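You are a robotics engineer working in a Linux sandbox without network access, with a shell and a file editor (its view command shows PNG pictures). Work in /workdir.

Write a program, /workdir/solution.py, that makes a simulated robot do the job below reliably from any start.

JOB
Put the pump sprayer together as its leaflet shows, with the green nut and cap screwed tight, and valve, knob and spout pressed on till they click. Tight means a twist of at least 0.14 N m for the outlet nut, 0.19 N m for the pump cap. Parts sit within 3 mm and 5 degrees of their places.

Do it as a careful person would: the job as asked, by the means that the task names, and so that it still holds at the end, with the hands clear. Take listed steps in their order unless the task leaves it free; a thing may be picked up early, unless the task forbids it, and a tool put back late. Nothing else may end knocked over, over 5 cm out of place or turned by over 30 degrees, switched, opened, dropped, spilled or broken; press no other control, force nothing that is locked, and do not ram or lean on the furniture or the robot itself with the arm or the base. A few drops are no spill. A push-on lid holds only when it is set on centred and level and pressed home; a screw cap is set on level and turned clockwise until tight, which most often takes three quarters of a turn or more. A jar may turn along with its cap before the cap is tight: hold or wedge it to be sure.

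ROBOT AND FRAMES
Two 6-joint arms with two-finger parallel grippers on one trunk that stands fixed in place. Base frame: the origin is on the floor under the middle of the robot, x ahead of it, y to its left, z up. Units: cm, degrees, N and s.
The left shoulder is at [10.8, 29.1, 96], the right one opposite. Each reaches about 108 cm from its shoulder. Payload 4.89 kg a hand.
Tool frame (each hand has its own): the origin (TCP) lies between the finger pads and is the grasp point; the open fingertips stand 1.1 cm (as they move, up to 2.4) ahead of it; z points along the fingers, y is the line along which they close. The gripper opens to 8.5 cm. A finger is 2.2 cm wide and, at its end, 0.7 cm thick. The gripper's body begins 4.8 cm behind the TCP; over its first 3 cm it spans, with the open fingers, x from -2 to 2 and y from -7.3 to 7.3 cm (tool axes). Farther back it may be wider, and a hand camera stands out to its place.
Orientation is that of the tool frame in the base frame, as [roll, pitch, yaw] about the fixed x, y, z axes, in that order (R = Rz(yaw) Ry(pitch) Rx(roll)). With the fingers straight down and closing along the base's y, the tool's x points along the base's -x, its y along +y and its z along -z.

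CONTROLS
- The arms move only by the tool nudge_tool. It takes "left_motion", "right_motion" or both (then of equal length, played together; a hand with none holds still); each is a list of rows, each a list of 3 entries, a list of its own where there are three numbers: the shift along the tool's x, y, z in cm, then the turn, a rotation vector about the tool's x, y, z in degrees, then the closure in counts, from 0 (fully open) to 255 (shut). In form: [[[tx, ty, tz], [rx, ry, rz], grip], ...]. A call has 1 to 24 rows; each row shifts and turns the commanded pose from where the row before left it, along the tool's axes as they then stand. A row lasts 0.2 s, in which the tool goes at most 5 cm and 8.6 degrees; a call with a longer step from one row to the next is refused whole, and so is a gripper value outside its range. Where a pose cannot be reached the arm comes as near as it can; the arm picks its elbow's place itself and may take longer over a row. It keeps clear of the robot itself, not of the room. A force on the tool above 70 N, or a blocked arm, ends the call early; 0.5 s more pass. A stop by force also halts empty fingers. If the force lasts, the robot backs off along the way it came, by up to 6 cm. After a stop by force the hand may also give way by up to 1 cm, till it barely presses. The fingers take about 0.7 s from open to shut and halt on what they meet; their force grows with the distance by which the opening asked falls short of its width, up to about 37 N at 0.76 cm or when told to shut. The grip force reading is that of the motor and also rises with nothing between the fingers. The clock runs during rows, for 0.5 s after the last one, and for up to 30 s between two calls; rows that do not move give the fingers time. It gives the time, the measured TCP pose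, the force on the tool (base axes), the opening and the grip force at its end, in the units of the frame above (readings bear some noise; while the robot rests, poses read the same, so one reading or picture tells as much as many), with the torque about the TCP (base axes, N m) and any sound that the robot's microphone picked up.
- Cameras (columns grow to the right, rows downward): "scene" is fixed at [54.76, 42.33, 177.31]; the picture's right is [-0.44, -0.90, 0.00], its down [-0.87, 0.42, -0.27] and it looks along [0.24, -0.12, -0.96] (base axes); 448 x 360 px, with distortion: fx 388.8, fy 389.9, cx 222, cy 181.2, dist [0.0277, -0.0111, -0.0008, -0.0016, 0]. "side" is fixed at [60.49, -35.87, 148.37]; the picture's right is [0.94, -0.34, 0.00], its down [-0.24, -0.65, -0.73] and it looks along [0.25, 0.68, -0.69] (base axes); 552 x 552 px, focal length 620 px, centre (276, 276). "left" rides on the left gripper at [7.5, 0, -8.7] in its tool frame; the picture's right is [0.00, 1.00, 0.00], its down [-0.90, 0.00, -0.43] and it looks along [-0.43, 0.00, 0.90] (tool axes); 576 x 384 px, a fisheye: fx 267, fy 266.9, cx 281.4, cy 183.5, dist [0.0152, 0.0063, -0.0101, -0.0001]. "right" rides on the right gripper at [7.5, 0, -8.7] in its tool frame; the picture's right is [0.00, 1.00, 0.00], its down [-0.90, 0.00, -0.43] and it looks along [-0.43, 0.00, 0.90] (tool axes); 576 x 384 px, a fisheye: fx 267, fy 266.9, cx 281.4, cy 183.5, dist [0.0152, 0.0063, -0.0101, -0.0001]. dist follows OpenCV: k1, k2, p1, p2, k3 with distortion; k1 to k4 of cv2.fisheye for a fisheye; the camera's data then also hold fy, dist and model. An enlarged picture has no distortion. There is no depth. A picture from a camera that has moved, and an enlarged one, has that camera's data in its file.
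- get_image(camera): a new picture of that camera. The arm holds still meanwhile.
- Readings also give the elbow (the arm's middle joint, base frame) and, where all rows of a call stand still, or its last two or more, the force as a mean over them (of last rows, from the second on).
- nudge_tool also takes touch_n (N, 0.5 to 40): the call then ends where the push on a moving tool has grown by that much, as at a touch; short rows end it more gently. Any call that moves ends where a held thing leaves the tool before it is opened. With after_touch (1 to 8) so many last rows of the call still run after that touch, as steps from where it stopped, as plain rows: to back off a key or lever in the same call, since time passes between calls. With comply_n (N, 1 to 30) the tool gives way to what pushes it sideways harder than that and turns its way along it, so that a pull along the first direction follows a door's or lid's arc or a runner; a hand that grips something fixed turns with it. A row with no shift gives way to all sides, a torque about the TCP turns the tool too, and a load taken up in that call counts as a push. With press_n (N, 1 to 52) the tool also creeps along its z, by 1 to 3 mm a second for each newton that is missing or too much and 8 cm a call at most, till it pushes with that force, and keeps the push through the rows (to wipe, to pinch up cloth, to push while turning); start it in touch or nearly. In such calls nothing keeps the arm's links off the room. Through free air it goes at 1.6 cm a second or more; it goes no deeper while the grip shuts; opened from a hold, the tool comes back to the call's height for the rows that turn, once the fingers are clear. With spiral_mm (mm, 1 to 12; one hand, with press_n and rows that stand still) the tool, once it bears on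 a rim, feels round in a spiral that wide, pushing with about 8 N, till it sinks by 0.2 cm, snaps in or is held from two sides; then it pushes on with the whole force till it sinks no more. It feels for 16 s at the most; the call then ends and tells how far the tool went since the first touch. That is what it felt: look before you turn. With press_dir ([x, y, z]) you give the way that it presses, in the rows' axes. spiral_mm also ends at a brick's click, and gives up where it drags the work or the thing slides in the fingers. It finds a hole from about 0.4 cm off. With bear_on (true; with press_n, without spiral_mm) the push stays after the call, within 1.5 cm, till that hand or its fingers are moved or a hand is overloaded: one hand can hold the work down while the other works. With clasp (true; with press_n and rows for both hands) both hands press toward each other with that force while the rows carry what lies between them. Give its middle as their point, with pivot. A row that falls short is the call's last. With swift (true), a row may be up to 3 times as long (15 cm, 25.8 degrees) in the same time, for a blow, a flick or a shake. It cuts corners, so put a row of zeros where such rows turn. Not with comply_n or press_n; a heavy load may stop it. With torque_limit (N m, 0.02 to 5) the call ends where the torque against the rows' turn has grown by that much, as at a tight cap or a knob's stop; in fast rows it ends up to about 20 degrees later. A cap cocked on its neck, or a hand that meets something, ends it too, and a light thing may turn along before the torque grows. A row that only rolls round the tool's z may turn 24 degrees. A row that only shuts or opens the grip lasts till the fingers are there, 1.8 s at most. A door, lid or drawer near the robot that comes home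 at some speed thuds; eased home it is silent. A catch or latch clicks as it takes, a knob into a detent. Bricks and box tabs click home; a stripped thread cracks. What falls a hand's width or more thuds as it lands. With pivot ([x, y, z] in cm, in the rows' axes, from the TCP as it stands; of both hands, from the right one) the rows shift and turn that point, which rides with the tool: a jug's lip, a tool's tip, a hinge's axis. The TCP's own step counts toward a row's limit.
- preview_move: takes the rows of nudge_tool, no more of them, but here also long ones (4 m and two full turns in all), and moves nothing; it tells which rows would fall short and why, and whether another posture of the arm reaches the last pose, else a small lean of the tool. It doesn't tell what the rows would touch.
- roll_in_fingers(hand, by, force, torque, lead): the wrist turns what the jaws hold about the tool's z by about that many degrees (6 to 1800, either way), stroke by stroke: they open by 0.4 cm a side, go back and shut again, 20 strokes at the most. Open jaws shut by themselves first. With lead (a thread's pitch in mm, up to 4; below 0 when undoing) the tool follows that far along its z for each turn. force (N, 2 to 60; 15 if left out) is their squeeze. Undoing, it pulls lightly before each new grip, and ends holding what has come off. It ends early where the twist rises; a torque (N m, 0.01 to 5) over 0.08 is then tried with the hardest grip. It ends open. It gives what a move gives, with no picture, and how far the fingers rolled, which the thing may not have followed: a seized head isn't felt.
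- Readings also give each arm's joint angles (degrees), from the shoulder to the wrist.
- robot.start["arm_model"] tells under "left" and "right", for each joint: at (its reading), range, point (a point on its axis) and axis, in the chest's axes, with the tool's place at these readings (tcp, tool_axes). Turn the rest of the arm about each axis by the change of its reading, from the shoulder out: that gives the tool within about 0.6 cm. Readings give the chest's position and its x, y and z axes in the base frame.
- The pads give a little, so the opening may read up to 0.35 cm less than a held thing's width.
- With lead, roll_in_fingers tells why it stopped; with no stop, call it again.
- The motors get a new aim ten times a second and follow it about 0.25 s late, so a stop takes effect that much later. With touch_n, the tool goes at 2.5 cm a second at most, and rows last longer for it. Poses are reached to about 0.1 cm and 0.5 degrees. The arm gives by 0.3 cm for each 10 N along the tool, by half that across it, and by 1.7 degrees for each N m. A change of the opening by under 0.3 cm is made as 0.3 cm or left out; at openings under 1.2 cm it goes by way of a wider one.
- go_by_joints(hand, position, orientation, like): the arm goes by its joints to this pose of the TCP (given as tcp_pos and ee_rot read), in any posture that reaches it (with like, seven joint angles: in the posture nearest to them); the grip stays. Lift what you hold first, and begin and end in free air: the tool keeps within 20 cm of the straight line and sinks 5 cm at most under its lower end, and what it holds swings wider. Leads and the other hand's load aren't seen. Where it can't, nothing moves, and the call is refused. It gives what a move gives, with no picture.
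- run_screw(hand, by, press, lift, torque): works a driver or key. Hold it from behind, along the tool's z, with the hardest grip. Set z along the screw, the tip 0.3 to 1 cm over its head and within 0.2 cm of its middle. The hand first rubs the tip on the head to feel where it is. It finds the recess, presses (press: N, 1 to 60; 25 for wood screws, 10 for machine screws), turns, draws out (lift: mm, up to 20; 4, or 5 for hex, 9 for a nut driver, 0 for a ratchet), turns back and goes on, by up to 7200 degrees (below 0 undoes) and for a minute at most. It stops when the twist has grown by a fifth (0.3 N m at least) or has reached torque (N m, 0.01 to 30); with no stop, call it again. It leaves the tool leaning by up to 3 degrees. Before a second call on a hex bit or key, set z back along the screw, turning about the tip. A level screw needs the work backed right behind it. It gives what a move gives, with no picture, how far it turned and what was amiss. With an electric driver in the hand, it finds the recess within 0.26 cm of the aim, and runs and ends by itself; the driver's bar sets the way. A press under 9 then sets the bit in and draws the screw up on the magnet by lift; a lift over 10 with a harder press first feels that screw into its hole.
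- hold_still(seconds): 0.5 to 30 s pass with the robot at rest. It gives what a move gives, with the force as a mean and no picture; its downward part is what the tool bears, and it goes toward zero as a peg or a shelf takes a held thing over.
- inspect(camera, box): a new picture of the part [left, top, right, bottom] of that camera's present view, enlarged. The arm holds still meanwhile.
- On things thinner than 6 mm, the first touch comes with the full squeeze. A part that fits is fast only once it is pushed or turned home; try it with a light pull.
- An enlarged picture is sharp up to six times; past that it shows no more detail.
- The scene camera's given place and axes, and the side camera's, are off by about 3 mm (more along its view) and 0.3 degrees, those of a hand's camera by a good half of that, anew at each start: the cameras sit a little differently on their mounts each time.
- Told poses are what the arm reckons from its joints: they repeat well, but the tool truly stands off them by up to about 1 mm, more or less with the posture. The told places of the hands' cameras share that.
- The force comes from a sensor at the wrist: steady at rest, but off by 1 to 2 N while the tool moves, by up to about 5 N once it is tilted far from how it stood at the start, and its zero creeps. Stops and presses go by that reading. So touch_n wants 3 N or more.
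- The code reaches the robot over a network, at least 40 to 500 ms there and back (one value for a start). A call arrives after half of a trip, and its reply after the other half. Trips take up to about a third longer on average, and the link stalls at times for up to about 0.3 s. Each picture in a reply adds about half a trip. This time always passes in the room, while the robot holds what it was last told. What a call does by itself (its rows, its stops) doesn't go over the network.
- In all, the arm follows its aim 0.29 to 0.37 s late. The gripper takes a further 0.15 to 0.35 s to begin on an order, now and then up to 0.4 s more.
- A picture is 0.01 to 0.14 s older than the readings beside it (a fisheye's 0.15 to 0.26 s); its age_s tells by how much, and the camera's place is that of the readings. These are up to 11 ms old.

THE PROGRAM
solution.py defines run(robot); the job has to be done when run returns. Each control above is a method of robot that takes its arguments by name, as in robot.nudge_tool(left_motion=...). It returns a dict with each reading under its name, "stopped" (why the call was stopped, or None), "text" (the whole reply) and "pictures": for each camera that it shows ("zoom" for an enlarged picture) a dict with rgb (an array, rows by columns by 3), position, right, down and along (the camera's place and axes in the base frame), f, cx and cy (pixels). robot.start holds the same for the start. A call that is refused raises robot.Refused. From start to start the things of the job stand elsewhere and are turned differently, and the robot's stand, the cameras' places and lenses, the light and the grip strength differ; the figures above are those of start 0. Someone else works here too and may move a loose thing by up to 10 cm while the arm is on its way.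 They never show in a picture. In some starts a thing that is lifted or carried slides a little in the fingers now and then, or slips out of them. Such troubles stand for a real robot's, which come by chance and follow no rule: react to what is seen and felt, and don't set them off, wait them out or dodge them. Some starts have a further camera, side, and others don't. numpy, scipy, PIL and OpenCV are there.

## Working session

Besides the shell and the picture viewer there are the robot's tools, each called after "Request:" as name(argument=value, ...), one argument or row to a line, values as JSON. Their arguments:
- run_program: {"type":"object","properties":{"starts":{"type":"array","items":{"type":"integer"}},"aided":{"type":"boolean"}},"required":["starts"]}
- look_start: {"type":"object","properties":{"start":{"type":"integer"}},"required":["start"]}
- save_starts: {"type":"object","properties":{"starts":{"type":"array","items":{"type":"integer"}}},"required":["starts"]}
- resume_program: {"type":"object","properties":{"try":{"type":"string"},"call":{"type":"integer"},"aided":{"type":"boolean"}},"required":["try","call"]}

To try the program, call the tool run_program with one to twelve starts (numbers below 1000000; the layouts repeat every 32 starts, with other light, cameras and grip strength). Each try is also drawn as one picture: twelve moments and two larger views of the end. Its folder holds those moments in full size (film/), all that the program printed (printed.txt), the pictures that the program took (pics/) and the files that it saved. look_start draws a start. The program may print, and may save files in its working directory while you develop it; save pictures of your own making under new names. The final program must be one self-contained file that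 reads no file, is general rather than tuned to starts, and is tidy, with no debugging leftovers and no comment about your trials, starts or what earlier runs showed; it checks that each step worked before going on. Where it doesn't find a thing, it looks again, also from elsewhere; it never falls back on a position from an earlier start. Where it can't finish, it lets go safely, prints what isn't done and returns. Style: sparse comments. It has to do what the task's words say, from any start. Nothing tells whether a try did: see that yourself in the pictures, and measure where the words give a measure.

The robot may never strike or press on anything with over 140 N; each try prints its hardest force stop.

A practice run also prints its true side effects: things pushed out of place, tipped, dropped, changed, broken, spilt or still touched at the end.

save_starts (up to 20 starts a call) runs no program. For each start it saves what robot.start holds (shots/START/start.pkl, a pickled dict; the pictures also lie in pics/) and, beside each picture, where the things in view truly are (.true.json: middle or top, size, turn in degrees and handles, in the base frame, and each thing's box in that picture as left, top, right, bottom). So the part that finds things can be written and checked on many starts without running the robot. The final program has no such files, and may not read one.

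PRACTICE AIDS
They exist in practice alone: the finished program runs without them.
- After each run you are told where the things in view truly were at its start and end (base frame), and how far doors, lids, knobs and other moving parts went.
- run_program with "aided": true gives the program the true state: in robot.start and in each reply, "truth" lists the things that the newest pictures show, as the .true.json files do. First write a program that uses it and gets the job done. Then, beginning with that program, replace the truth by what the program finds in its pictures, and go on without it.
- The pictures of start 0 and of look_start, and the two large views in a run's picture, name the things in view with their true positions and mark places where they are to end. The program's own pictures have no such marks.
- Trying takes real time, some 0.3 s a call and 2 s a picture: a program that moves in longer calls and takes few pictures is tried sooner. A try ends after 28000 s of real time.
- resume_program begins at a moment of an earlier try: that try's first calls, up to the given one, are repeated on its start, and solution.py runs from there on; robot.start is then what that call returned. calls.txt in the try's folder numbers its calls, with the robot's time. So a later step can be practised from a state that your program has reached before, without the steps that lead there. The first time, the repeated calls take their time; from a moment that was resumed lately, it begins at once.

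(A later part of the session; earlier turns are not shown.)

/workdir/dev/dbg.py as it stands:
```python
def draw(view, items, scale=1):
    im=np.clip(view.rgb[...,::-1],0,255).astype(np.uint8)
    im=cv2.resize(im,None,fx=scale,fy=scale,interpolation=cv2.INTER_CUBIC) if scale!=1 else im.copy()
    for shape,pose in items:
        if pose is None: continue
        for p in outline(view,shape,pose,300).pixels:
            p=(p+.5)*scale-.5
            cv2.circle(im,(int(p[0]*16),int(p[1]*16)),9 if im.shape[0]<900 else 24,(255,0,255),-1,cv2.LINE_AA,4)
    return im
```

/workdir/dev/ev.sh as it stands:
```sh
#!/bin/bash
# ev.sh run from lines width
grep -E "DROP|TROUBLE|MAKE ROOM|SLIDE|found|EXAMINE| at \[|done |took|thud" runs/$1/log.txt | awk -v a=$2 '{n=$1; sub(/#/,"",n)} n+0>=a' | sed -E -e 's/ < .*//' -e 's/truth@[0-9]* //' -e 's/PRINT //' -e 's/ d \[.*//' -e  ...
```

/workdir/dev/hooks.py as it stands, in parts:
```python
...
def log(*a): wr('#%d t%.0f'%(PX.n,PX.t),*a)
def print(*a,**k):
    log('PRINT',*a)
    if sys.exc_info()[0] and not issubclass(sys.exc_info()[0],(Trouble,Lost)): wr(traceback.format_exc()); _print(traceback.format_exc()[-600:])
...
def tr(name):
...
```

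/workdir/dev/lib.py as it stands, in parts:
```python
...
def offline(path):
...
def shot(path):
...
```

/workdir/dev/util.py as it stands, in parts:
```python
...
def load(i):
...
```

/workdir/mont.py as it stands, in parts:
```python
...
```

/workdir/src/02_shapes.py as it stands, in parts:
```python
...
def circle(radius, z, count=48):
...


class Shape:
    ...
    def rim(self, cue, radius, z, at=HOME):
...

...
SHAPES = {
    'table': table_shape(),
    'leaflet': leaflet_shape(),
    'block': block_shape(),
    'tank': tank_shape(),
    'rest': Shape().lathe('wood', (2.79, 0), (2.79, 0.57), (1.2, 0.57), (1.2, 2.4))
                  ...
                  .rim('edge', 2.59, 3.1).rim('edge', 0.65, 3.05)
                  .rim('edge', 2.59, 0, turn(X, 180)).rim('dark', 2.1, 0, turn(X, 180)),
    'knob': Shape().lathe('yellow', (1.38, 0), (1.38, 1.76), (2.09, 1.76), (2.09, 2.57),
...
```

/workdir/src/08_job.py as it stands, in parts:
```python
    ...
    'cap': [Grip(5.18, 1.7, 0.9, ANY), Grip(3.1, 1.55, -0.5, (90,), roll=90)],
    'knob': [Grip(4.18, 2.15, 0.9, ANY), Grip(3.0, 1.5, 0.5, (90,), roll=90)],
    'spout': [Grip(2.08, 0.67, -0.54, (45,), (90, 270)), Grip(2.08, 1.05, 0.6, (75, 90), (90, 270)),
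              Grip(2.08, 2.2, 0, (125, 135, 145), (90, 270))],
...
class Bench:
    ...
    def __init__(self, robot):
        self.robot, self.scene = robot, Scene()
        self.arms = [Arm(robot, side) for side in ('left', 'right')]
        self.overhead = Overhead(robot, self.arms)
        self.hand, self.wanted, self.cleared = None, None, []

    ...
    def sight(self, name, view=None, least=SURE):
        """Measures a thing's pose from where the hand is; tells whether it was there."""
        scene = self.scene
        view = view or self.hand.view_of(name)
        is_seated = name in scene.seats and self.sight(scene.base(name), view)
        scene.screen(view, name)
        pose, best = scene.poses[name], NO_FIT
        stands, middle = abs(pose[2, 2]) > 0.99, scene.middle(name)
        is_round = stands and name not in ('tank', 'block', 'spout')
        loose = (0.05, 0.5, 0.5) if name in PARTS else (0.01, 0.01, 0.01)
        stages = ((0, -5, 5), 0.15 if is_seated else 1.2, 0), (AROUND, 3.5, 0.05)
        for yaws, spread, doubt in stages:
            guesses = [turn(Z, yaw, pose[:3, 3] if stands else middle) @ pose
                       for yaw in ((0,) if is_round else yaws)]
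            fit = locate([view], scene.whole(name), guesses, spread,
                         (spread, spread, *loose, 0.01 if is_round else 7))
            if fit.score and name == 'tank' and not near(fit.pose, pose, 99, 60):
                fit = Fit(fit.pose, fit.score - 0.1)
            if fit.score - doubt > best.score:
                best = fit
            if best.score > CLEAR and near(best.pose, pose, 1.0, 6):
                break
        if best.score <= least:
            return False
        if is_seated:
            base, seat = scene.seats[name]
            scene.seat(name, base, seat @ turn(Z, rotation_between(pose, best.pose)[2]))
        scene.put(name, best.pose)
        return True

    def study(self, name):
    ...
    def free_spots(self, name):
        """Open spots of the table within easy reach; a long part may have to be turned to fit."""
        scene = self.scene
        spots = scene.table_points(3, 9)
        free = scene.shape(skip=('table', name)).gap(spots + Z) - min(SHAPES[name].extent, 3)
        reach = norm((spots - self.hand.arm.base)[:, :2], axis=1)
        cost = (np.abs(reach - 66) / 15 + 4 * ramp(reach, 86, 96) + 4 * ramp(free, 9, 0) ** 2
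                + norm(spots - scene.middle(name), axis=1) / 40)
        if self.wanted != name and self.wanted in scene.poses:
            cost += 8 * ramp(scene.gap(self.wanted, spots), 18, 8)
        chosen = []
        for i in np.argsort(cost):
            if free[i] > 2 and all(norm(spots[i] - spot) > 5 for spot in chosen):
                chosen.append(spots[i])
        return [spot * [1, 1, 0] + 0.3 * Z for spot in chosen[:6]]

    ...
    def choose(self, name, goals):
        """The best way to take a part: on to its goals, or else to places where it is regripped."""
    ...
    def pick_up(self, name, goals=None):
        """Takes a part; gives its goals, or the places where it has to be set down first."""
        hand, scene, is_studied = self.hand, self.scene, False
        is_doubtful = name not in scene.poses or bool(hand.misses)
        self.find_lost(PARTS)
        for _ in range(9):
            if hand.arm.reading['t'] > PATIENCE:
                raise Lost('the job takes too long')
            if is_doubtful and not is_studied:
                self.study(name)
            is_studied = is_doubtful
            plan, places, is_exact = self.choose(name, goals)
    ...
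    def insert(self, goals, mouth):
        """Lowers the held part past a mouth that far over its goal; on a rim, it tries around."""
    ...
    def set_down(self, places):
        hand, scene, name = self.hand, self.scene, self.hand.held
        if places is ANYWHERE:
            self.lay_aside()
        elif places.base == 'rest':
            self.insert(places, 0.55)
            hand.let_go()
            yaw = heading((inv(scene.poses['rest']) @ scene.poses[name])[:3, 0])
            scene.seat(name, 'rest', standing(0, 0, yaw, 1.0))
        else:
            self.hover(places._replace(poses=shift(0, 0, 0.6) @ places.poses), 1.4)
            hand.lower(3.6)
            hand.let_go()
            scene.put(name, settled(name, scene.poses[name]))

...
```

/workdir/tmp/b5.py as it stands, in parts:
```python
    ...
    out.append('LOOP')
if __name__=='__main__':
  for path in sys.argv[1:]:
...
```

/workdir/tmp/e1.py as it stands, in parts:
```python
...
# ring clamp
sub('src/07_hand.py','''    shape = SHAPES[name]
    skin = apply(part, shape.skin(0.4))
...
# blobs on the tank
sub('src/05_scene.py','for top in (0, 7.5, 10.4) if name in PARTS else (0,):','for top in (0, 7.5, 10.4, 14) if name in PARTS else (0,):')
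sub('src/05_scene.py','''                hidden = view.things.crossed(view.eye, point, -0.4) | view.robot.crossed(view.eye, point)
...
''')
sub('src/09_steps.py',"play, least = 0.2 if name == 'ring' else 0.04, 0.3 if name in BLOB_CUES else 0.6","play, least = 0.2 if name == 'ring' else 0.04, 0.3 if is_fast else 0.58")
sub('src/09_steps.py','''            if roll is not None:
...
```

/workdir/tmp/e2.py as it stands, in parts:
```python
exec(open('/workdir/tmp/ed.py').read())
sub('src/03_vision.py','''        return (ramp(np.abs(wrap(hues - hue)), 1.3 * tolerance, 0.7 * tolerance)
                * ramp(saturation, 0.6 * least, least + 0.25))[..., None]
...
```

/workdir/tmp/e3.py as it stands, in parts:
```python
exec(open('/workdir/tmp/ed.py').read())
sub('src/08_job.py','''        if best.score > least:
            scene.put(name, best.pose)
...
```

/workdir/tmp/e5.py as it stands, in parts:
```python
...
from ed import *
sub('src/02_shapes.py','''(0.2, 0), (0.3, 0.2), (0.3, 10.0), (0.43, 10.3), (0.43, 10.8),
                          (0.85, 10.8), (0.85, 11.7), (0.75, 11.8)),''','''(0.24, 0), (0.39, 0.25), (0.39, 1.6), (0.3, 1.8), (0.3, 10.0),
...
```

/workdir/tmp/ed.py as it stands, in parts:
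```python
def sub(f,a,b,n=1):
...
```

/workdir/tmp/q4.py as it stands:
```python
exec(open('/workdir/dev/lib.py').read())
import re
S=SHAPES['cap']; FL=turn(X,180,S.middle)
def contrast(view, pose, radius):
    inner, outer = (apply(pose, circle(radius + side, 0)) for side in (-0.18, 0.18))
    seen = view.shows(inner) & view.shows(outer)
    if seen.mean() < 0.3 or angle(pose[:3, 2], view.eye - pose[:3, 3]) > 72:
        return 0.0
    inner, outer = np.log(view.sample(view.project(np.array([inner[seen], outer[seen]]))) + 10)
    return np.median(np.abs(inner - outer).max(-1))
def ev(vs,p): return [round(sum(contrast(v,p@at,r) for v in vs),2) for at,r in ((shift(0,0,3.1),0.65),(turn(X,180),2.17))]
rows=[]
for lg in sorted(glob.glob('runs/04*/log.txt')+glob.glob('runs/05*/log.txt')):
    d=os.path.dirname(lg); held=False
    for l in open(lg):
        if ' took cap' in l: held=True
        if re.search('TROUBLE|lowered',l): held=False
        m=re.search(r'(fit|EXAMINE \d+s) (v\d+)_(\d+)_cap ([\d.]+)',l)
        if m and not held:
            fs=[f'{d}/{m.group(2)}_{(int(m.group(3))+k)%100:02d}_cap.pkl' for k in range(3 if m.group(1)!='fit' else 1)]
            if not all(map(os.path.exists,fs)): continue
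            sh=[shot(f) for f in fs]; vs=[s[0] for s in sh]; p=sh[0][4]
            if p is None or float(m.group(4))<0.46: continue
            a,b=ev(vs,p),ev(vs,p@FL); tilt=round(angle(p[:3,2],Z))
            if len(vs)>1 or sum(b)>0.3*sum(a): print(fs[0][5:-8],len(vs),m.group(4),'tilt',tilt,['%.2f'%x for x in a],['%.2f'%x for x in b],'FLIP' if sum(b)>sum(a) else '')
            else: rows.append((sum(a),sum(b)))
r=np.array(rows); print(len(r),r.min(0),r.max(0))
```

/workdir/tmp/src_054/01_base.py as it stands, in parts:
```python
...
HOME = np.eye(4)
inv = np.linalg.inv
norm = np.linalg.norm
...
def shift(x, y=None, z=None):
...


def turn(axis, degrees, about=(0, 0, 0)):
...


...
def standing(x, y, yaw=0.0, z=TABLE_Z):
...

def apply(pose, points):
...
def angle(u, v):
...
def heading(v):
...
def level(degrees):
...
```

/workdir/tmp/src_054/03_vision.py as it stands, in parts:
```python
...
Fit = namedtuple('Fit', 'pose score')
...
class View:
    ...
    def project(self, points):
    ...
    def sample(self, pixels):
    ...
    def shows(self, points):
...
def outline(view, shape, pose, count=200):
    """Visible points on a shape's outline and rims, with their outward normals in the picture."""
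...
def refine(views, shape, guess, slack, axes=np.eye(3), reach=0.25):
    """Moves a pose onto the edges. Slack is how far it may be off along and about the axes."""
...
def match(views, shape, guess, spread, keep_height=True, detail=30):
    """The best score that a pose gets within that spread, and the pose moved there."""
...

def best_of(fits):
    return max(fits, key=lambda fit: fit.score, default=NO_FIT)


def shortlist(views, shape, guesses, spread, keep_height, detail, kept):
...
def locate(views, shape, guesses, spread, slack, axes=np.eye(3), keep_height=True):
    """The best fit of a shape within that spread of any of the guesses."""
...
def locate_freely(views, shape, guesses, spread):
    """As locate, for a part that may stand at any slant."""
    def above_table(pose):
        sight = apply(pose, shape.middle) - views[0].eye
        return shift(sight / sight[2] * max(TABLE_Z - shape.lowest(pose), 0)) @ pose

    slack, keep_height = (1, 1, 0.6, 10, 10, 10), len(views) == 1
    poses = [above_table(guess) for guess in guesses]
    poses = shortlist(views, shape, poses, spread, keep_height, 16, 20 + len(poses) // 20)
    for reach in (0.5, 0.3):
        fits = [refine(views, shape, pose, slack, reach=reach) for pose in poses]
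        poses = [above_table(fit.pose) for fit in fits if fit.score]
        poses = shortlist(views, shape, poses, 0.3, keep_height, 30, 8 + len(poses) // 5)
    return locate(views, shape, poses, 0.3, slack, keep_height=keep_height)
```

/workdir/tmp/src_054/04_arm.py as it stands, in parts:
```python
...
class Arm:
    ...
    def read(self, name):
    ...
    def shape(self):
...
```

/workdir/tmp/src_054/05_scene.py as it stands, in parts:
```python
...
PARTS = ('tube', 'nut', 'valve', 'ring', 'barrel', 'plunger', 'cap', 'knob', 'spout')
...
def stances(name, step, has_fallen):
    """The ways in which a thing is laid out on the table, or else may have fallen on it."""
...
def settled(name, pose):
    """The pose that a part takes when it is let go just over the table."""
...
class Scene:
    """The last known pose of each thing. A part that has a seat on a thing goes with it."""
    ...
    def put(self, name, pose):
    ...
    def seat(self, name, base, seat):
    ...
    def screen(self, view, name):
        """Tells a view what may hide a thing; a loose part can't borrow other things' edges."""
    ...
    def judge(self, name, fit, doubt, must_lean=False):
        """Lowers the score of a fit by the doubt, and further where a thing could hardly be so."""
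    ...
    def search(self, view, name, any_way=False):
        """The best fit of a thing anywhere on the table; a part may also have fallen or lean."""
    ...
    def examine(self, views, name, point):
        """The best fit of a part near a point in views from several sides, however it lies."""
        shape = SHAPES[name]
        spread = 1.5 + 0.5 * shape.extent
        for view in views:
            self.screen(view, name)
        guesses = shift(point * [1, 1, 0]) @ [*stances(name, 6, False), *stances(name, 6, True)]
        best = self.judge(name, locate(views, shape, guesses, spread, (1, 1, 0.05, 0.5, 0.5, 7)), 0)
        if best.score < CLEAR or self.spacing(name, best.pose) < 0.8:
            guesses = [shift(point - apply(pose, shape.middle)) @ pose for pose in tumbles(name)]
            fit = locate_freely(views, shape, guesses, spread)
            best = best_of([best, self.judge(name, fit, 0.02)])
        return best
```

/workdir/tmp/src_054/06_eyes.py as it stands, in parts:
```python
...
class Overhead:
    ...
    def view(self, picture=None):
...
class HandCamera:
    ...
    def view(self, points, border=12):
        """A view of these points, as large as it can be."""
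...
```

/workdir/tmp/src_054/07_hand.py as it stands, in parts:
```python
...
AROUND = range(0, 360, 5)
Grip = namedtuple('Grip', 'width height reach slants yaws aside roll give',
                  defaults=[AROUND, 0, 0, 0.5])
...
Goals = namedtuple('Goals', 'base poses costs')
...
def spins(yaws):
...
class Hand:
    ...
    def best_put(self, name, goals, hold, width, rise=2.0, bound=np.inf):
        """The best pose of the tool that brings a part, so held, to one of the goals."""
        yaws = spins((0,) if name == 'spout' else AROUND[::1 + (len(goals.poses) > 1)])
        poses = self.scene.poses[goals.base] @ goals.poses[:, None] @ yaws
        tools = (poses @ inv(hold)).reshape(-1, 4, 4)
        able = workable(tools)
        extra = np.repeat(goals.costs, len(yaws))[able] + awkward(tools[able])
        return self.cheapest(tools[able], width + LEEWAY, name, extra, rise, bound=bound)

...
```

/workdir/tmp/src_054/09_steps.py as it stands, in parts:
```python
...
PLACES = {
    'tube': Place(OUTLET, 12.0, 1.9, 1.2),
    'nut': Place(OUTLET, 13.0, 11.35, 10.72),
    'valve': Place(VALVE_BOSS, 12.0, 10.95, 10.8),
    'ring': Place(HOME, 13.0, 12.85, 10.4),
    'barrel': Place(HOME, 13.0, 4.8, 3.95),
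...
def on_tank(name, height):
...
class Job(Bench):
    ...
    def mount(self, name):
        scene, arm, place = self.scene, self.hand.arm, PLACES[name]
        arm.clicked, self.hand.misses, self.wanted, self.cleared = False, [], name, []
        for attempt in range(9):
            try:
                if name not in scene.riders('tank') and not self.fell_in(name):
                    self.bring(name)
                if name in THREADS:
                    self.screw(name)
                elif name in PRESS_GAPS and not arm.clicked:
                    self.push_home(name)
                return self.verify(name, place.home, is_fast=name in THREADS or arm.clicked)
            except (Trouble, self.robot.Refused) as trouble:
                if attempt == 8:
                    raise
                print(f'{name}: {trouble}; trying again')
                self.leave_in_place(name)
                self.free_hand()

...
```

```bash
cd /workdir && python3 - <<'EOF'
import sys; sys.path.insert(0,'tmp')
from ed import *
sub('src/02_shapes.py',"rim('dark', 2.1, 0, turn(X, 180))","rim('dark', 2.17, 0, turn(X, 180))")
sub('src/03_vision.py','''def best_of(fits):''','''def contrast(view, pose, radius):
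    """How much the colours differ across a circle about a pose's z, if that faces the camera."""
    inner, outer = (apply(pose, circle(radius + side, 0)) for side in (-0.18, 0.18))
    seen = view.shows(inner) & view.shows(outer)
    if seen.mean() < 0.3 or angle(pose[:3, 2], view.eye - pose[:3, 3]) > 72:
        return 0.0
    inner, outer = np.log(view.sample(view.project(np.array([inner[seen], outer[seen]]))) + 10)
    return np.median(np.abs(inner - outer).max(-1))


def right_way_round(views, name, fit):
    """The cap has the same outline either way: its ends are told by the hole and the mouth."""
    def evidence(pose):
        return sum(contrast(view, pose @ shift(0, 0, 3.1), 0.65)
                   + contrast(view, pose @ turn(X, 180), 2.17) for view in views)

    if name != 'cap' or not fit.score:
        return fit
    flipped = fit.pose @ turn(X, 180, SHAPES[name].middle)
    return Fit(flipped, fit.score) if evidence(flipped) > evidence(fit.pose) + 0.15 else fit


def best_of(fits):''')
sub('src/05_scene.py','''            best = best_of([best, self.judge(name, fit, 0.02)])
        return best''','''            best = best_of([best, self.judge(name, fit, 0.02)])
        return right_way_round(views, name, best)''')
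sub('src/08_job.py','''        scene.put(name, best.pose)
        return True
''','''        scene.put(name, right_way_round([view], name, best).pose)
        return True
''')
sub('src/08_job.py','is_doubtful = name not in scene.poses or bool(hand.misses)','is_doubtful = name not in scene.poses or self.is_retry')
sub('src/08_job.py','self.hand, self.wanted, self.cleared = None, None, []','self.hand, self.wanted, self.cleared, self.is_retry = None, None, [], False')
sub('src/09_steps.py','''        for attempt in range(9):
            try:
''','''        for attempt in range(9):
            self.is_retry = attempt > 0
            try:
''')
EOF
cat > tmp/q5.py <<'EOF'
exec(open('/workdir/dev/lib.py').read())
import multiprocessing as mp
def chain(args):
    f,name,i,yaw=args
    j,h,sc=offline(f); j.wanted=name
    for p in PARTS: sc.poses.pop(p,None); sc.seats.pop(p,None)
    sts={round(angle(s[:3,2],Z)):s for s in stances(name,90,False)+stances(name,90,True)}
    if i>=len(sts): return
    tilt,st=sorted(sts.items(),key=lambda x:x[0])[i]
    sc.put(name,shift(72,6,0)@turn(Z,yaw)@st)
    goals=Goals('tank', on_tank(name, PLACES[name].loose)[None], np.zeros(1)); out=[]
    for _ in range(5):
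        plan,places,exact=j.choose(name,goals)
        if plan.tool is None: out.append('NONE'); break
        kind='mount' if places is goals else 'ANY' if not places else places.base
        out.append('%s%s w%.1f c%.0f'%(kind,'' if exact else ' CLAMP',plan.width,plan.cost))
        if kind in('mount','ANY'): break
        hold=inv(plan.tool)@sc.poses[name]; sc.seats.pop(name,None)
        pose=h.best_put(name,places,hold,plan.width).tool@hold
        if places.base=='rest': sc.seat(name,'rest',standing(0,0,heading((inv(sc.poses['rest'])@pose)[:3,0]),1.0))
        else: sc.put(name,settled(name,pose))
        out[-1]+=' ->%d'%angle(sc.poses[name][:3,2],Z)
    return name,tilt,yaw,out
if __name__=='__main__':
    names=sys.argv[1].split(',') if len(sys.argv)>1 else PARTS
    with mp.Pool(4) as P:
        for r in P.map(chain,[('runs/056_start146/state_cal.pkl',n,i,y) for n in names for i in range(4) for y in (20,)]):
            if r: print(*r[:3],' | '.join(r[3]))
EOF
python3 tmp/q5.py
```

```text
tube 88 20 table w1.7 c3 ->87 | mount w1.7 c5
nut 0 20 mount w2.5 c1
nut 90 20 table w2.9 c4 ->0 | mount w2.5 c1
nut 98 20 table w2.9 c7 ->0 | mount w2.5 c1
nut 180 20 table w2.9 c6 ->90 | table w2.9 c4 ->0 | mount w2.5 c1
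valve 0 20 mount w2.5 c1
valve 90 20 table w2.5 c4 ->0 | mount w2.5 c1
valve 104 20 table w2.5 c3 ->90 | table w2.5 c4 ->0 | mount w2.5 c1
valve 180 20 ANY CLAMP w2.5 c10
ring 0 20 mount w0.9 c2
barrel 0 20 mount w4.1 c1
barrel 87 20 table w3.0 c4 ->0 | mount w4.1 c1
barrel 180 20 table w3.0 c6 ->86 | mount w4.1 c5
plunger 0 20 mount w1.2 c0
plunger 92 20 table w1.2 c3 ->92 | mount w1.2 c4
cap 0 20 mount w5.2 c1
cap 90 20 table w5.2 c4 ->0 | mount w5.2 c1
cap 180 20 table w5.2 c6 ->90 | table w5.2 c4 ->0 | mount w5.2 c1
knob 0 20 mount w4.2 c1
knob 68 20 table w4.2 c3 ->0 | mount w4.2 c1
knob 90 20 table w4.2 c4 ->0 | mount w4.2 c1
knob 180 20 ANY CLAMP w4.2 c10
spout 90 20 table w2.1 c6 ->90 | rest w2.1 c5 ->0 | mount w2.1 c2
```

```bash
cd /workdir && python3 - <<'EOF'
import sys; sys.path.insert(0,'tmp')
from ed import *
sub('src/07_hand.py',"spins((0,) if name == 'spout' else AROUND[::1 + (len(goals.poses) > 1)])","spins((0,) if name == 'spout' else AROUND)")
sub('src/08_job.py',"return [spot * [1, 1, 0] + 0.3 * Z for","return [spot * [1, 1, 0] + 0.45 * Z for")
sub('src/08_job.py',"places._replace(poses=shift(0, 0, 0.6) @ places.poses), 1.4)","places._replace(poses=shift(0, 0, 0.45) @ places.poses), 1.4)")
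sub('src/08_job.py',"""Grip(3.0, 1.5, 0.5, (90,), roll=90)],
    'spout'""","""Grip(3.0, 1.5, 0.5, (90,), roll=90),
             Grip(2.76, 0.5, 0.5, (135,))],
    'spout'""")
EOF
sed -i 's/for y in (20,)/for y in (20,133,281)/' tmp/q5.py; time python3 tmp/q5.py tube,nut,valve,barrel,plunger,cap,knob,spout | grep -v "^[a-z]* 0 " | sed -e 's/table //g' -e 's/ | mount.*/ OK/' | paste - - - | cut -c1-200
```

```text
tube 88 20 w1.7 c3 ->87 OK	tube 88 133 mount w1.7 c5	tube 88 281 mount w1.7 c6
nut 90 20 w2.9 c4 ->0 OK	nut 90 133 w2.9 c4 ->0 OK	nut 90 281 w2.9 c4 ->0 OK
nut 98 20 w2.9 c7 ->0 OK	nut 98 133 w2.9 c5 ->0 OK	nut 98 281 w2.9 c5 ->0 OK
nut 180 20 w2.9 c5 ->90 | w2.9 c4 ->0 OK	nut 180 133 w2.9 c5 ->90 | w2.9 c4 ->0 OK	nut 180 281 w2.9 c5 ->90 | w2.9 c4 ->0 OK
valve 90 20 w2.5 c4 ->0 OK	valve 90 133 w2.5 c4 ->0 OK	valve 90 281 w2.5 c4 ->0 OK
valve 104 20 w2.5 c3 ->90 | w2.5 c4 ->0 OK	valve 104 133 w2.5 c5 ->0 OK	valve 104 281 w2.5 c5 ->0 OK
valve 180 20 w2.5 c6 ->90 | w2.5 c4 ->0 OK	valve 180 133 w2.5 c6 ->90 | w2.5 c4 ->0 OK	valve 180 281 w2.5 c6 ->90 | w2.5 c4 ->0 OK
barrel 87 20 w3.0 c4 ->0 OK	barrel 87 133 mount w4.1 c5	barrel 87 281 mount w4.1 c5
barrel 180 20 w3.0 c5 ->86 OK	barrel 180 133 w3.0 c5 ->86 OK	barrel 180 281 w3.0 c5 ->86 OK
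plunger 92 20 w1.2 c3 ->92 OK	plunger 92 133 mount w1.2 c5	plunger 92 281 mount w1.2 c5
cap 90 20 w5.2 c4 ->0 OK	cap 90 133 w5.2 c4 ->0 OK	cap 90 281 w5.2 c5 ->0 OK
cap 180 20 w5.2 c6 ->90 | w5.2 c4 ->0 OK	cap 180 133 w5.2 c6 ->90 | w5.2 c4 ->0 OK	cap 180 281 w5.2 c6 ->90 | w5.2 c4 ->0 OK
knob 68 20 w4.2 c3 ->0 OK	knob 68 133 w4.2 c3 ->0 OK	knob 68 281 w4.2 c4 ->0 OK
knob 90 20 w4.2 c4 ->0 OK	knob 90 133 w4.2 c4 ->0 OK	knob 90 281 w4.2 c4 ->0 OK
knob 180 20 w2.8 c7 ->90 | w4.2 c4 ->0 OK	knob 180 133 w2.8 c7 ->90 | w4.2 c4 ->0 OK	knob 180 281 w2.8 c7 ->90 | w4.2 c4 ->0 OK
spout 90 20 w2.1 c6 ->90 | rest w2.1 c5 ->0 OK	spout 90 133 rest w2.1 c6 ->0 OK	spout 90 281 rest w2.1 c6 ->0 OK
real	0m27.727s
user	0m46.053s
sys	0m0.524s
```

```bash
cd /workdir && grep -hE "DROP|HIGH" runs/056_start135/log.txt | cut -c1-100; grep -B3 "DROP cap" runs/056_start135/log.txt | cut -c1-140; dev/ev.sh 056_start134 0 80 110 | grep -vE " EX |done" | cut -c1-70 | tr '\n' '|'; echo; dev/ev.sh 056_start135 0 80 110 | grep -vE " EX |done" | cut -c1-70 | tr '\n' '|'
```

```text
#34 t56 PRINT DROP tube [72. 39. 84.]
#136 t299 carry tube 25 z 78 90 78 HIGH 12
#333 t600 PRINT DROP valve [82. 26. 88.]
#498 t855 PRINT DROP plunger [81. 39. 86.]
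#1034 t2004 PRINT DROP cap [84. 30. 95.]
#1029 t1995 take cap [76.75 -3.16 73.56] tilt 0 truth@1029 [76.7, -3.1, 73.5] tilt 0 yaw -101.0
#1033 t2001 took cap 5.03 5.18 42.5 [-0.6 -1.5 -1.3]
#1033 t2001 carry cap 13 z 78 98 98 
#1034 t2004 PRINT DROP cap [84. 30. 95.]
#33 took tube 1.67 1.7|#34 DROP tube [72. 44. 83.]| #35 t71 thud |#37 TROUBLE the tube left the fingers|#69 SLIDE TANK tube True [68.86 33.4 ] [71.3, 31.7, 78.5] tilt 0 yaw -|#69 MAKE ROOM tube True|#77 took tube 1.67 1.7|#92 took tube 1.67 1.7|#116 took nut 2.93 2.9|#131 took nut 2.39 2.46|#223 took valve 2.49 2.5|#237 took valve 2.43 2.5|#252 took valve 2.49 2.5|#285 took ring 0.87 0.9|#306 took barrel 4.01 4.08|#327 took plunger 1.2 1.2|#328 DROP plunger [74. 39. 86.]| #329 t626 thud |#331 TROUBLE the plunger left the fingers|#346 TROUBLE the plunger is not seen in its place|#643 took plunger 1.2 1.2|#666 took cap 5.11 5.18|#821 took knob 4.16 4.18|#822 DROP knob [82. 21. 74.]|#825 TROUBLE the knob left the fingers|#854 took knob 4.16 4.18|#878 MAKE ROOM spout False|#884 took spout 2.07 2.08|#898 took spout 2.07 2.08|#899 DROP spout [67. 18. 80.]|#902 TROUBLE the spout left the fingers|#931 took spout 2.07 2.08|#948 took spout 2.07 2.08|
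#33 took tube 1.66 1.7|#34 DROP tube [72. 39. 84.]| #35 t58 thud |#37 TROUBLE the tube left the fingers|#71 SLIDE TANK tube True [83.91 32.61] [86.9, 32.6, 78.5] tilt 0 yaw -|#71 MAKE ROOM tube True|#80 MAKE ROOM tube False|#87 TROUBLE the tube was missed|#99 MAKE ROOM tube False|#105 took tube 0.81 1.7388897106161103|#136 took tube 1.0 1.0|#159 took tube 1.66 1.7|#185 took nut 2.89 2.9|#202 took nut 2.89 2.9|#217 took nut 2.44 2.46|#317 took valve 2.48 2.5|#332 took valve 2.48 2.5|#333 DROP valve [82. 26. 88.]| #334 t601 thud |#336 TROUBLE the valve left the fingers|#351 TROUBLE the valve is not seen in its place|#379 took knob 4.14 4.18|#386 MAKE ROOM valve True|#394 took valve 2.48 2.5|#409 took valve 2.48 2.5|#433 took ring 0.67 0.9|#448 took ring 0.85 0.9|#471 took barrel 4.03 4.08|#497 took plunger 1.18 1.2|#498 DROP plunger [81. 39. 86.]| #499 t856 thud |#501 TROUBLE the plunger left the fingers|#516 TROUBLE the plunger is not seen in its place|#642 TROUBLE the fingers met something on their way to the plunger|#788 TROUBLE the fingers met something on their way to the plunger|#898 TROUBLE the fingers met something on their way to the plunger|
```

```bash
cd /workdir && for s in 134 135; do echo == $s; grep -E "SEARCH|EXAMINE|   at |found|take plunger|TROUBLE" runs/056_start$s/log.txt | awk '{n=$1; sub(/#/,"",n)} n+0>='$([ $s = 134 ] && echo 346 || echo 516)' && n+0<='$([ $s = 134 ] && echo 645 || echo 645) | sed -E -e 's/ +/ /g' -e 's/ t[0-9]+//' -e 's/ d \[.*//' -e 's/ < .*//' -e 's/[0-9.]+s v[0-9]+_[0-9]+_plunger//' -e 's/ truth@[0-9]+/ T/' | cut -c1-75 | tr '\n' '|' | cut -c1-2600; echo; done
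```

```text
== 134
#346 TROUBLE the plunger is not seen in its place|#348 SEARCH  0.47|#357 EXAMINE  0.11|#357 at [63.52 41.1 72.92] tilt 93 T [74.1, 39.8, 78.7] tilt 21 yaw -99.0|#360 SEARCH  0.58|#369 EXAMINE  0.03|#369 at [78.67 45.15 72.92] tilt 92 T [74.1, 39.8, 78.7] tilt 21 yaw -99.0|#380 SEARCH  0.44|#390 EXAMINE  0.27|#390 at [61.51 35.37 84.16] tilt 131 T [74.1, 39.8, 78.7] tilt 21 yaw -99.0|#393 SEARCH  0.28|#396 SEARCH  0.55|#406 EXAMINE  0.45|#406 at [74.99 40.17 78.86] tilt 15 T [74.1, 39.8, 78.7] tilt 21 yaw -99.0|#409 SEARCH  0.58|#418 EXAMINE  0.36|#418 at [97.17 19.91 72.92] tilt 92 T [74.1, 39.8, 78.7] tilt 21 yaw -99.0|#421 SEARCH  0.43|#431 EXAMINE  0.29|#431 at [96.95 34.95 72.92] tilt 93 T [74.1, 39.8, 78.7] tilt 21 yaw -99.0|#434 SEARCH  0.29|#437 SEARCH  0.50|#446 EXAMINE  0.32|#446 at [103.02 0.2 82.34] tilt 150 T [74.1, 39.8, 78.7] tilt 21 yaw -99.0|#449 SEARCH  0.48|#458 EXAMINE  0.19|#458 at [88.99 12.1 76.82] tilt 44 T [74.1, 39.8, 78.7] tilt 21 yaw -99.0|#461 SEARCH  0.52|#471 EXAMINE  0.36|#471 at [92.32 57.76 72.54] tilt 90 T [74.1, 39.8, 78.7] tilt 21 yaw -99.0|#474 SEARCH  0.42|#483 EXAMINE  0.34|#483 at [96.45 9.91 72.91] tilt 92 T [74.1, 39.8, 78.7] tilt 21 yaw -99.0|#483 found [97.11 19.21 72.92] [ 0.01 1. -0.04] T [74.1, 39.8, 78.7] tilt 2|#493 EXAMINE  0.35|#493 at [97.23 23.88 72.65] tilt 90 T [74.1, 39.8, 78.7] tilt 21 yaw -99.0|#495 SEARCH  0.54|#504 EXAMINE  0.38|#504 at [97.17 17.1 72.92] tilt 92 T [74.1, 39.8, 78.7] tilt 21 yaw -99.0|#507 SEARCH  0.46|#517 EXAMINE  0.37|#517 at [97.22 24.11 72.65] tilt 90 T [74.1, 39.8, 78.7] tilt 21 yaw -99.0|#527 SEARCH  0.30|#537 EXAMINE  none|#540 SEARCH  0.43|#549 EXAMINE  0.38|#549 at [97.15 22.13 72.92] tilt 92 T [74.1, 39.8, 78.7] tilt 21 yaw -99.0|#552 SEARCH  0.54|#561 EXAMINE  0.35|#561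 at [75.76 36.04 72.91] tilt 92 T [74.1, 39.8, 78.7] tilt 21 yaw -99.0|#564 SEARCH  0.36|#573 EXAMINE  0.38|#573 at [97.13 18.55 72.92] tilt 92 T [74.1, 39.8, 78.7] tilt 21 yaw -99.0|#576 SEARCH  0.46|#579 SEARCH  0.35|#588 EXAMINE  none|#591 SEARCH  0.73|#601 EXAMINE  0.35|#601 at [72.9 40.4 78.27] tilt 26 T [74.1, 39.8, 78.7] tilt 21 yaw -99.0|#604 SEARCH  0.39|#613 EXAMINE  0.26|#613 at [87.88 14.49 78.58] tilt 15 T [74.1, 39.8, 78.7] tilt 21 yaw -99.0|#616 SEARCH  0.42|#625 EXAMINE  0.22|#625 at [64.02 16.94 78.78] tilt 18 T [74.1, 39.8, 78.7] tilt 21 yaw -99.0|#628 SEARCH  0.43|#638 EXAMINE  0.34|#638 at [65.78 57.42 74.03] tilt 89 T [74.1, 39.8, 78.7] tilt 21 yaw -99.0|#638 found [74.06 39.78 78.74] [-0.18 -0.34 0.92] T [74.1, 39.8, 78.7] tilt|#639 take plunger [74.06 39.78 78.74] tilt 23 T [74.1

== 135
#516 TROUBLE the plunger is not seen in its place|#518 SEARCH  0.37|#527 EXAMINE  0.44|#527 at [80.49 39.77 78.49] tilt 26 T [80.2, 40.2, 78.7] tilt 22 yaw -111.0|#530 SEARCH  none|#540 SEARCH  0.67|#549 EXAMINE  0.47|#549 at [80.72 39.84 78.44] tilt 27 T [80.2, 40.2, 78.7] tilt 22 yaw -111.0|#549 found [80.72 39.84 78.44] [ 0.22 -0.39 0.89] T [80.2, 40.2, 78.7] tilt|#559 EXAMINE  0.40|#559 at [80.79 39.83 78.45] tilt 27 T [80.2, 40.2, 78.7] tilt 22 yaw -111.0|#561 SEARCH  0.53|#570 EXAMINE  0.45|#570 at [81.47 40.5 78.54] tilt 26 T [80.2, 40.2, 78.7] tilt 22 yaw -111.0|#573 SEARCH  0.54|#582 EXAMINE  0.35|#582 at [80.87 39.76 78.41] tilt 28 T [80.2, 40.2, 78.7] tilt 22 yaw -111.0|#592 SEARCH  0.68|#601 EXAMINE  0.40|#601 at [80.8 39.69 78.43] tilt 29 T [80.2, 40.2, 78.7] tilt 22 yaw -111.0|#604 SEARCH  0.41|#613 EXAMINE  0.02|#613 at [76.95 45.51 72.92] tilt 93 T [80.2, 40.2, 78.7] tilt 22 yaw -111.0|#616 SEARCH  0.43|#625 EXAMINE  0.39|#625 at [85.53 58.44 73.61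] tilt 91 T [80.2, 40.2, 78.7] tilt 22 yaw -111.0|#628 SEARCH  0.39|#637 EXAMINE  0.50|#637 at [79.65 40.43 78.89] tilt 17 T [80.2, 40.2, 78.7] tilt 22 yaw -111.0|#637 found [79.65 40.43 78.89] [ 0.05 -0.29 0.96] T [80.2, 40.2, 78.7] tilt|#639 take plunger [79.65 40.43 78.89] tilt 17 T [80.2, 40.2, 78.7] tilt 22 |#642 TROUBLE the fingers met something on their way to the plunger|
```

```bash
cd /workdir && python3 mont.py tmp/m.png 4 320 runs/056_start134/v0406_*plunger.jpg runs/056_start134/v0591_*plunger.jpg runs/056_start135/v0527_*plunger.jpg runs/056_start135/v0540_*plunger.jpg; ls runs/056_start13[45]/v0{406,591,527,540}_*.jpg | tr '\n' ' '
```

```text
runs/056_start134/v0406_82_plunger.jpg runs/056_start134/v0406_83_plunger.jpg runs/056_start134/v0406_84_plunger.jpg runs/056_start134/v0527_21_plunger.jpg runs/056_start134/v0540_25_plunger.jpg runs/056_start134/v0591_42_plunger.jpg runs/056_start135/v0527_15_plunger.jpg runs/056_start135/v0527_16_plunger.jpg runs/056_start135/v0527_17_plunger.jpg runs/056_start135/v0540_19_plunger.jpg 
```

View /workdir/tmp/m.png

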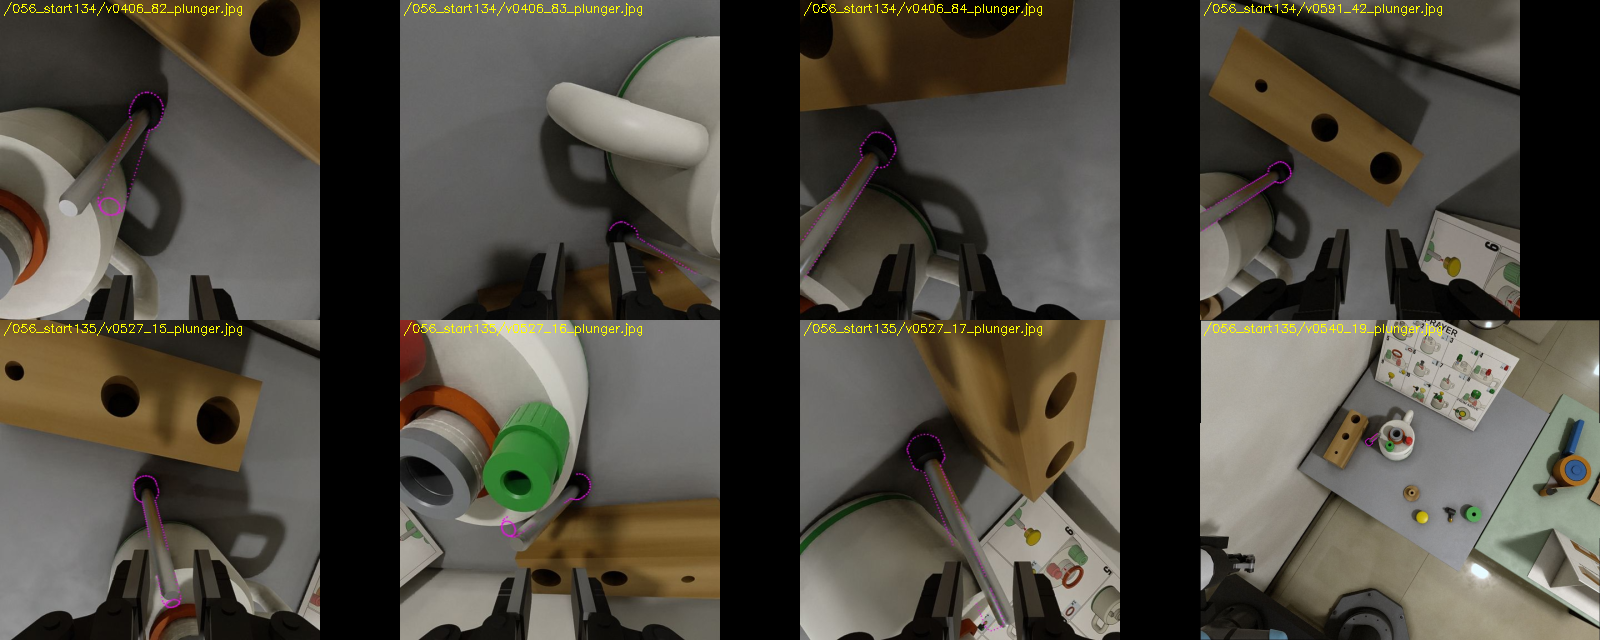

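```bash
cd /workdir && python3 - <<'EOF'
import sys; sys.path.insert(0,'tmp')
from ed import *
sub('src/03_vision.py','''    for reach in (0.5, 0.3):
        fits = [refine(views, shape, pose, slack''','''    for lean in (8, 4) if shape.extent > 5 else ():
        leans = [HOME, *(turn(level(yaw), lean, shape.middle) for yaw in range(0, 360, 60))]
        poses = [above_table(pose @ other) for pose in poses for other in leans]
        poses = shortlist(views, shape, poses, 0.16 * lean, keep_height, 35, 16)
    for reach in (0.5, 0.3):
        fits = [refine(views, shape, pose, slack''')
EOF
cat > tmp/q6.py <<'EOF'
exec(open('/workdir/dev/lib.py').read())
import re, multiprocessing as mp
def one(a):
    d,n,k,name,old,oldat,truth=a
    fs=[f'{d}/{n}_{(k+i)%100:02d}_{name}.pkl' for i in range(3)]
    if not all(map(os.path.exists,fs)): return
    sh=[shot(f) for f in fs]; sc=Scene(); sc.__dict__.update(sh[0][3][0]); pt=sh[0][3][1]
    t=time.process_time(); f=sc.examine([s[0] for s in sh],name,pt); t=time.process_time()-t
    e=norm(apply(f.pose,SHAPES[name].middle)-truth[:3]) if f.score else 99
    return '%s %s %s old %.2f err %.1f | new %.2f err %.1f tilt %.0f/%.0f %.0fs'%(d[5:],n,name,old,norm(oldat-truth[:3]),f.score,e,angle(f.pose[:3,2],Z) if f.score else 0,truth[3],t)
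jobs=[]
for lg in sorted(glob.glob('runs/04*/log.txt')+glob.glob('runs/05*/log.txt')):
    L=open(lg).readlines()
    for l,l2 in zip(L,L[1:]):
        m=re.search(r'EXAMINE \d+s (v\d+)_(\d+)_(tube|plunger|barrel) ([\d.]+) d \[(.*?)\]',l); m2=re.search(r' at \[(.*?)\] tilt \d+ truth@\d+ \[(.*?)\] tilt (\d+)',l2)
        if m and m2:
            at=np.array(m2.group(1).split(),float); tr=np.r_[np.array(m2.group(2).split(','),float),float(m2.group(3))]
            pt=at-np.array(m.group(5).split(),float)
            if norm((pt-tr[:3])[:2])<5 and (not 84<tr[3]<96 and tr[3]>3 or tr[2]>74.2 and tr[3]>3): jobs.append((os.path.dirname(lg),m.group(1),int(m.group(2)),m.group(3),float(m.group(4)),at,tr))
if __name__=='__main__':
    with mp.Pool(4) as P:
        for r in P.map(one,jobs[-40:],1):
            if r: print(r)
EOF
time python3 tmp/q6.py
```

```text
056_start134 v0406 plunger old 0.45 err 1.0 | new 0.75 err 0.1 tilt 21/21 11s
056_start134 v0601 plunger old 0.35 err 1.4 | new 0.72 err 0.1 tilt 21/21 10s
056_start135 v0527 plunger old 0.44 err 0.6 | new 0.69 err 0.1 tilt 22/22 11s
056_start135 v0549 plunger old 0.47 err 0.7 | new 0.72 err 0.1 tilt 22/22 11s
056_start135 v0559 plunger old 0.40 err 0.7 | new 0.71 err 0.1 tilt 22/22 11s
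056_start135 v0570 plunger old 0.45 err 1.3 | new 0.77 err 0.1 tilt 22/22 10s
056_start135 v0601 plunger old 0.40 err 0.8 | new 0.72 err 0.1 tilt 22/22 10s
056_start135 v0637 plunger old 0.50 err 0.6 | new 0.76 err 0.1 tilt 22/22 11s
056_start135 v0654 plunger old 0.39 err 0.7 | new 0.69 err 0.1 tilt 22/22 11s
056_start135 v0688 plunger old 0.46 err 0.9 | new 0.77 err 0.1 tilt 22/22 10s
056_start135 v0700 plunger old 0.40 err 0.7 | new 0.66 err 0.1 tilt 21/22 11s
056_start135 v0716 plunger old 0.44 err 0.6 | new 0.73 err 0.1 tilt 22/22 10s
056_start135 v0800 plunger old 0.35 err 0.7 | new 0.73 err 0.1 tilt 22/23 11s
056_start135 v0843 plunger old 0.28 err 0.8 | new 0.71 err 0.1 tilt 23/23 11s
056_start135 v0856 plunger old 0.44 err 0.7 | new 0.71 err 0.1 tilt 23/23 10s
056_start135 v0944 plunger old 0.58 err 1.8 | new 0.52 err 0.5 tilt 24/23 11s
real	1m29.615s
user	2m49.990s
sys	0m0.298s
```

```bash
cd /workdir && sed -e 's/if norm((pt-tr\[:3\])\[:2\])<5 and .*: jobs.append/if (norm((pt-tr[:3])[:2])>9 and float(m.group(4))>0.33 or 84<tr[3]<96 and float(m.group(4))<0.66): jobs.append/' -e 's/jobs\[-40:\]/jobs[::max(1,len(jobs)\/\/30)]/' tmp/q6.py > tmp/q7.py; time python3 tmp/q7.py | sed -e 's/_start/_/' | cut -c1-90
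```

```text
040_39 v0051 tube old 0.64 err 0.1 | new 0.65 err 0.1 tilt 87/88 6s
040_39 v0096 tube old 0.59 err 0.1 | new 0.64 err 0.2 tilt 88/88 5s
040_39 v0144 tube old 0.62 err 0.1 | new 0.65 err 0.1 tilt 88/88 5s
041_39 v0049 tube old 0.64 err 0.1 | new 0.68 err 0.1 tilt 88/88 6s
042_39 v0048 tube old 0.64 err 0.2 | new 0.68 err 0.2 tilt 88/88 6s
042_39 v0167 tube old 0.47 err 1.0 | new 0.66 err 0.1 tilt 87/88 8s
043_66 v0461 barrel old 0.36 err 22.8 | new 0.21 err 22.9 tilt 87/2 8s
043_66 v0497 barrel old 0.59 err 43.1 | new 0.49 err 43.0 tilt 87/2 7s
043_67 v0286 barrel old 0.42 err 81.4 | new 0.38 err 79.2 tilt 159/87 8s
043_67 v0322 barrel old 0.40 err 98.3 | new 0.34 err 98.3 tilt 118/87 7s
043_67 v0368 barrel old 0.33 err 87.0 | new 0.23 err 83.8 tilt 180/87 7s
043_67 v0415 barrel old 0.42 err 79.8 | new 0.36 err 80.9 tilt 91/87 6s
043_67 v0461 barrel old 0.15 err 84.7 | new 0.32 err 87.3 tilt 167/87 8s
043_67 v0514 barrel old 0.28 err 92.3 | new 0.15 err 93.7 tilt 166/87 8s
043_67 v0569 barrel old 0.41 err 80.4 | new 0.00 err 99.0 tilt 0/87 8s
043_67 v0612 barrel old 0.47 err 83.5 | new 0.36 err 80.9 tilt 87/87 7s
043_67 v0695 barrel old 0.31 err 92.4 | new 0.36 err 95.5 tilt 89/87 8s
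043_67 v0759 barrel old 0.42 err 86.8 | new 0.34 err 85.9 tilt 98/87 7s
043_67 v0802 barrel old 0.38 err 79.2 | new 0.33 err 79.3 tilt 157/87 7s
043_67 v0839 barrel old 0.41 err 76.1 | new 0.31 err 81.8 tilt 97/87 8s
043_67 v0894 barrel old 0.42 err 95.7 | new 0.31 err 93.9 tilt 87/87 7s
043_67 v0924 barrel old 0.54 err 105.1 | new 0.44 err 105.2 tilt 73/87 6s
043_67 v0957 barrel old 0.53 err 108.8 | new 0.43 err 108.7 tilt 123/87 8s
050_112 v0428 plunger old 0.48 err 0.8 | new 0.68 err 0.1 tilt 93/93 1s
050_117 v0377 plunger old 0.54 err 0.0 | new 0.61 err 0.1 tilt 92/93 9s
050_125 v0051 tube old 0.64 err 0.0 | new 0.65 err 0.0 tilt 88/88 8s
050_96 v0357 plunger old 0.62 err 0.1 | new 0.53 err 0.9 tilt 84/93 9s
050_96 v0485 plunger old 0.65 err 0.1 | new 0.76 err 0.1 tilt 93/93 9s
056_134 v0483 plunger old 0.34 err 37.8 | new 0.32 err 37.3 tilt 92/21 9s
056_134 v0517 plunger old 0.37 err 28.6 | new 0.37 err 28.6 tilt 90/21 8s
056_134 v0638 plunger old 0.34 err 20.0 | new 0.35 err 20.1 tilt 89/21 8s
056_135 v0729 plunger old 0.36 err 25.1 | new 0.32 err 24.4 tilt 92/22 8s
056_135 v0893 plunger old 0.50 err 25.1 | new 0.50 err 25.1 tilt 92/23 8s
real	2m5.241s
user	3m59.959s
sys	0m0.333s
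```

```bash
cd /workdir && cat > tmp/q1.py <<'EOF'
exec(open('/workdir/dev/lib.py').read())
sh=[shot(f'runs/050_start96/v0357_{k}_plunger.pkl') for k in (70,71,72)]; vs=[s[0] for s in sh]; sc=Scene(); sc.__dict__.update(sh[0][3][0]); pt=sh[0][3][1]; old=sh[0][4]
S=SHAPES['plunger']
for v in vs: sc.screen(v,'plunger')
f=locate(vs,S,[old],0.3,(1,1,.05,.5,.5,7)); print('from old',f.score,sc.judge('plunger',f,0).score,[match([v],S,f.pose,0,True,75)[0] for v in vs],[outline(v,S,f.pose).share for v in vs])
g=shift(pt*[1,1,0])@[*stances('plunger',6,False),*stances('plunger',6,True)]
r=sorted((match(vs,S,x,4.9,True,30) for x in g),key=lambda x:-x[0])
for s,p in r[:6]: print(round(s,2),apply(p,S.middle),heading(p[:3,2]),angle(p[:3,2],Z))
print(apply(old,S.middle),heading(old[:3,2]))
f=locate(vs,S,g,4.9,(1,1,.05,.5,.5,7)); print(f.score,apply(f.pose,S.middle),heading(f.pose[:3,2]))
EOF
python3 tmp/q1.py
```

```text
from old 0.7887375933282516 0.7087375933282516 [np.float32(0.8584085), np.float32(0.85048765), np.float64(0.0)] [np.float64(0.9), np.float64(1.0), np.float64(0.055)]
0.6 [86.29 49.21 72.92] 6.000000000000001 92.5
0.58 [86.29 48.75 72.92] 0.0 92.5
0.56 [86.06 49.9  72.92] 12.0 92.5
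0.54 [86.06 49.67 72.92] -174.00000000000003 92.5
0.53 [83.98 44.15 72.92] -90.00000000000001 92.5
0.53 [86.06 49.21 72.92] -168.0 92.5
[86.35 48.85 72.85] 1.90088551149635
0.5670987579519872 [86.27 49.22 72.92] 5.743050770297825
```

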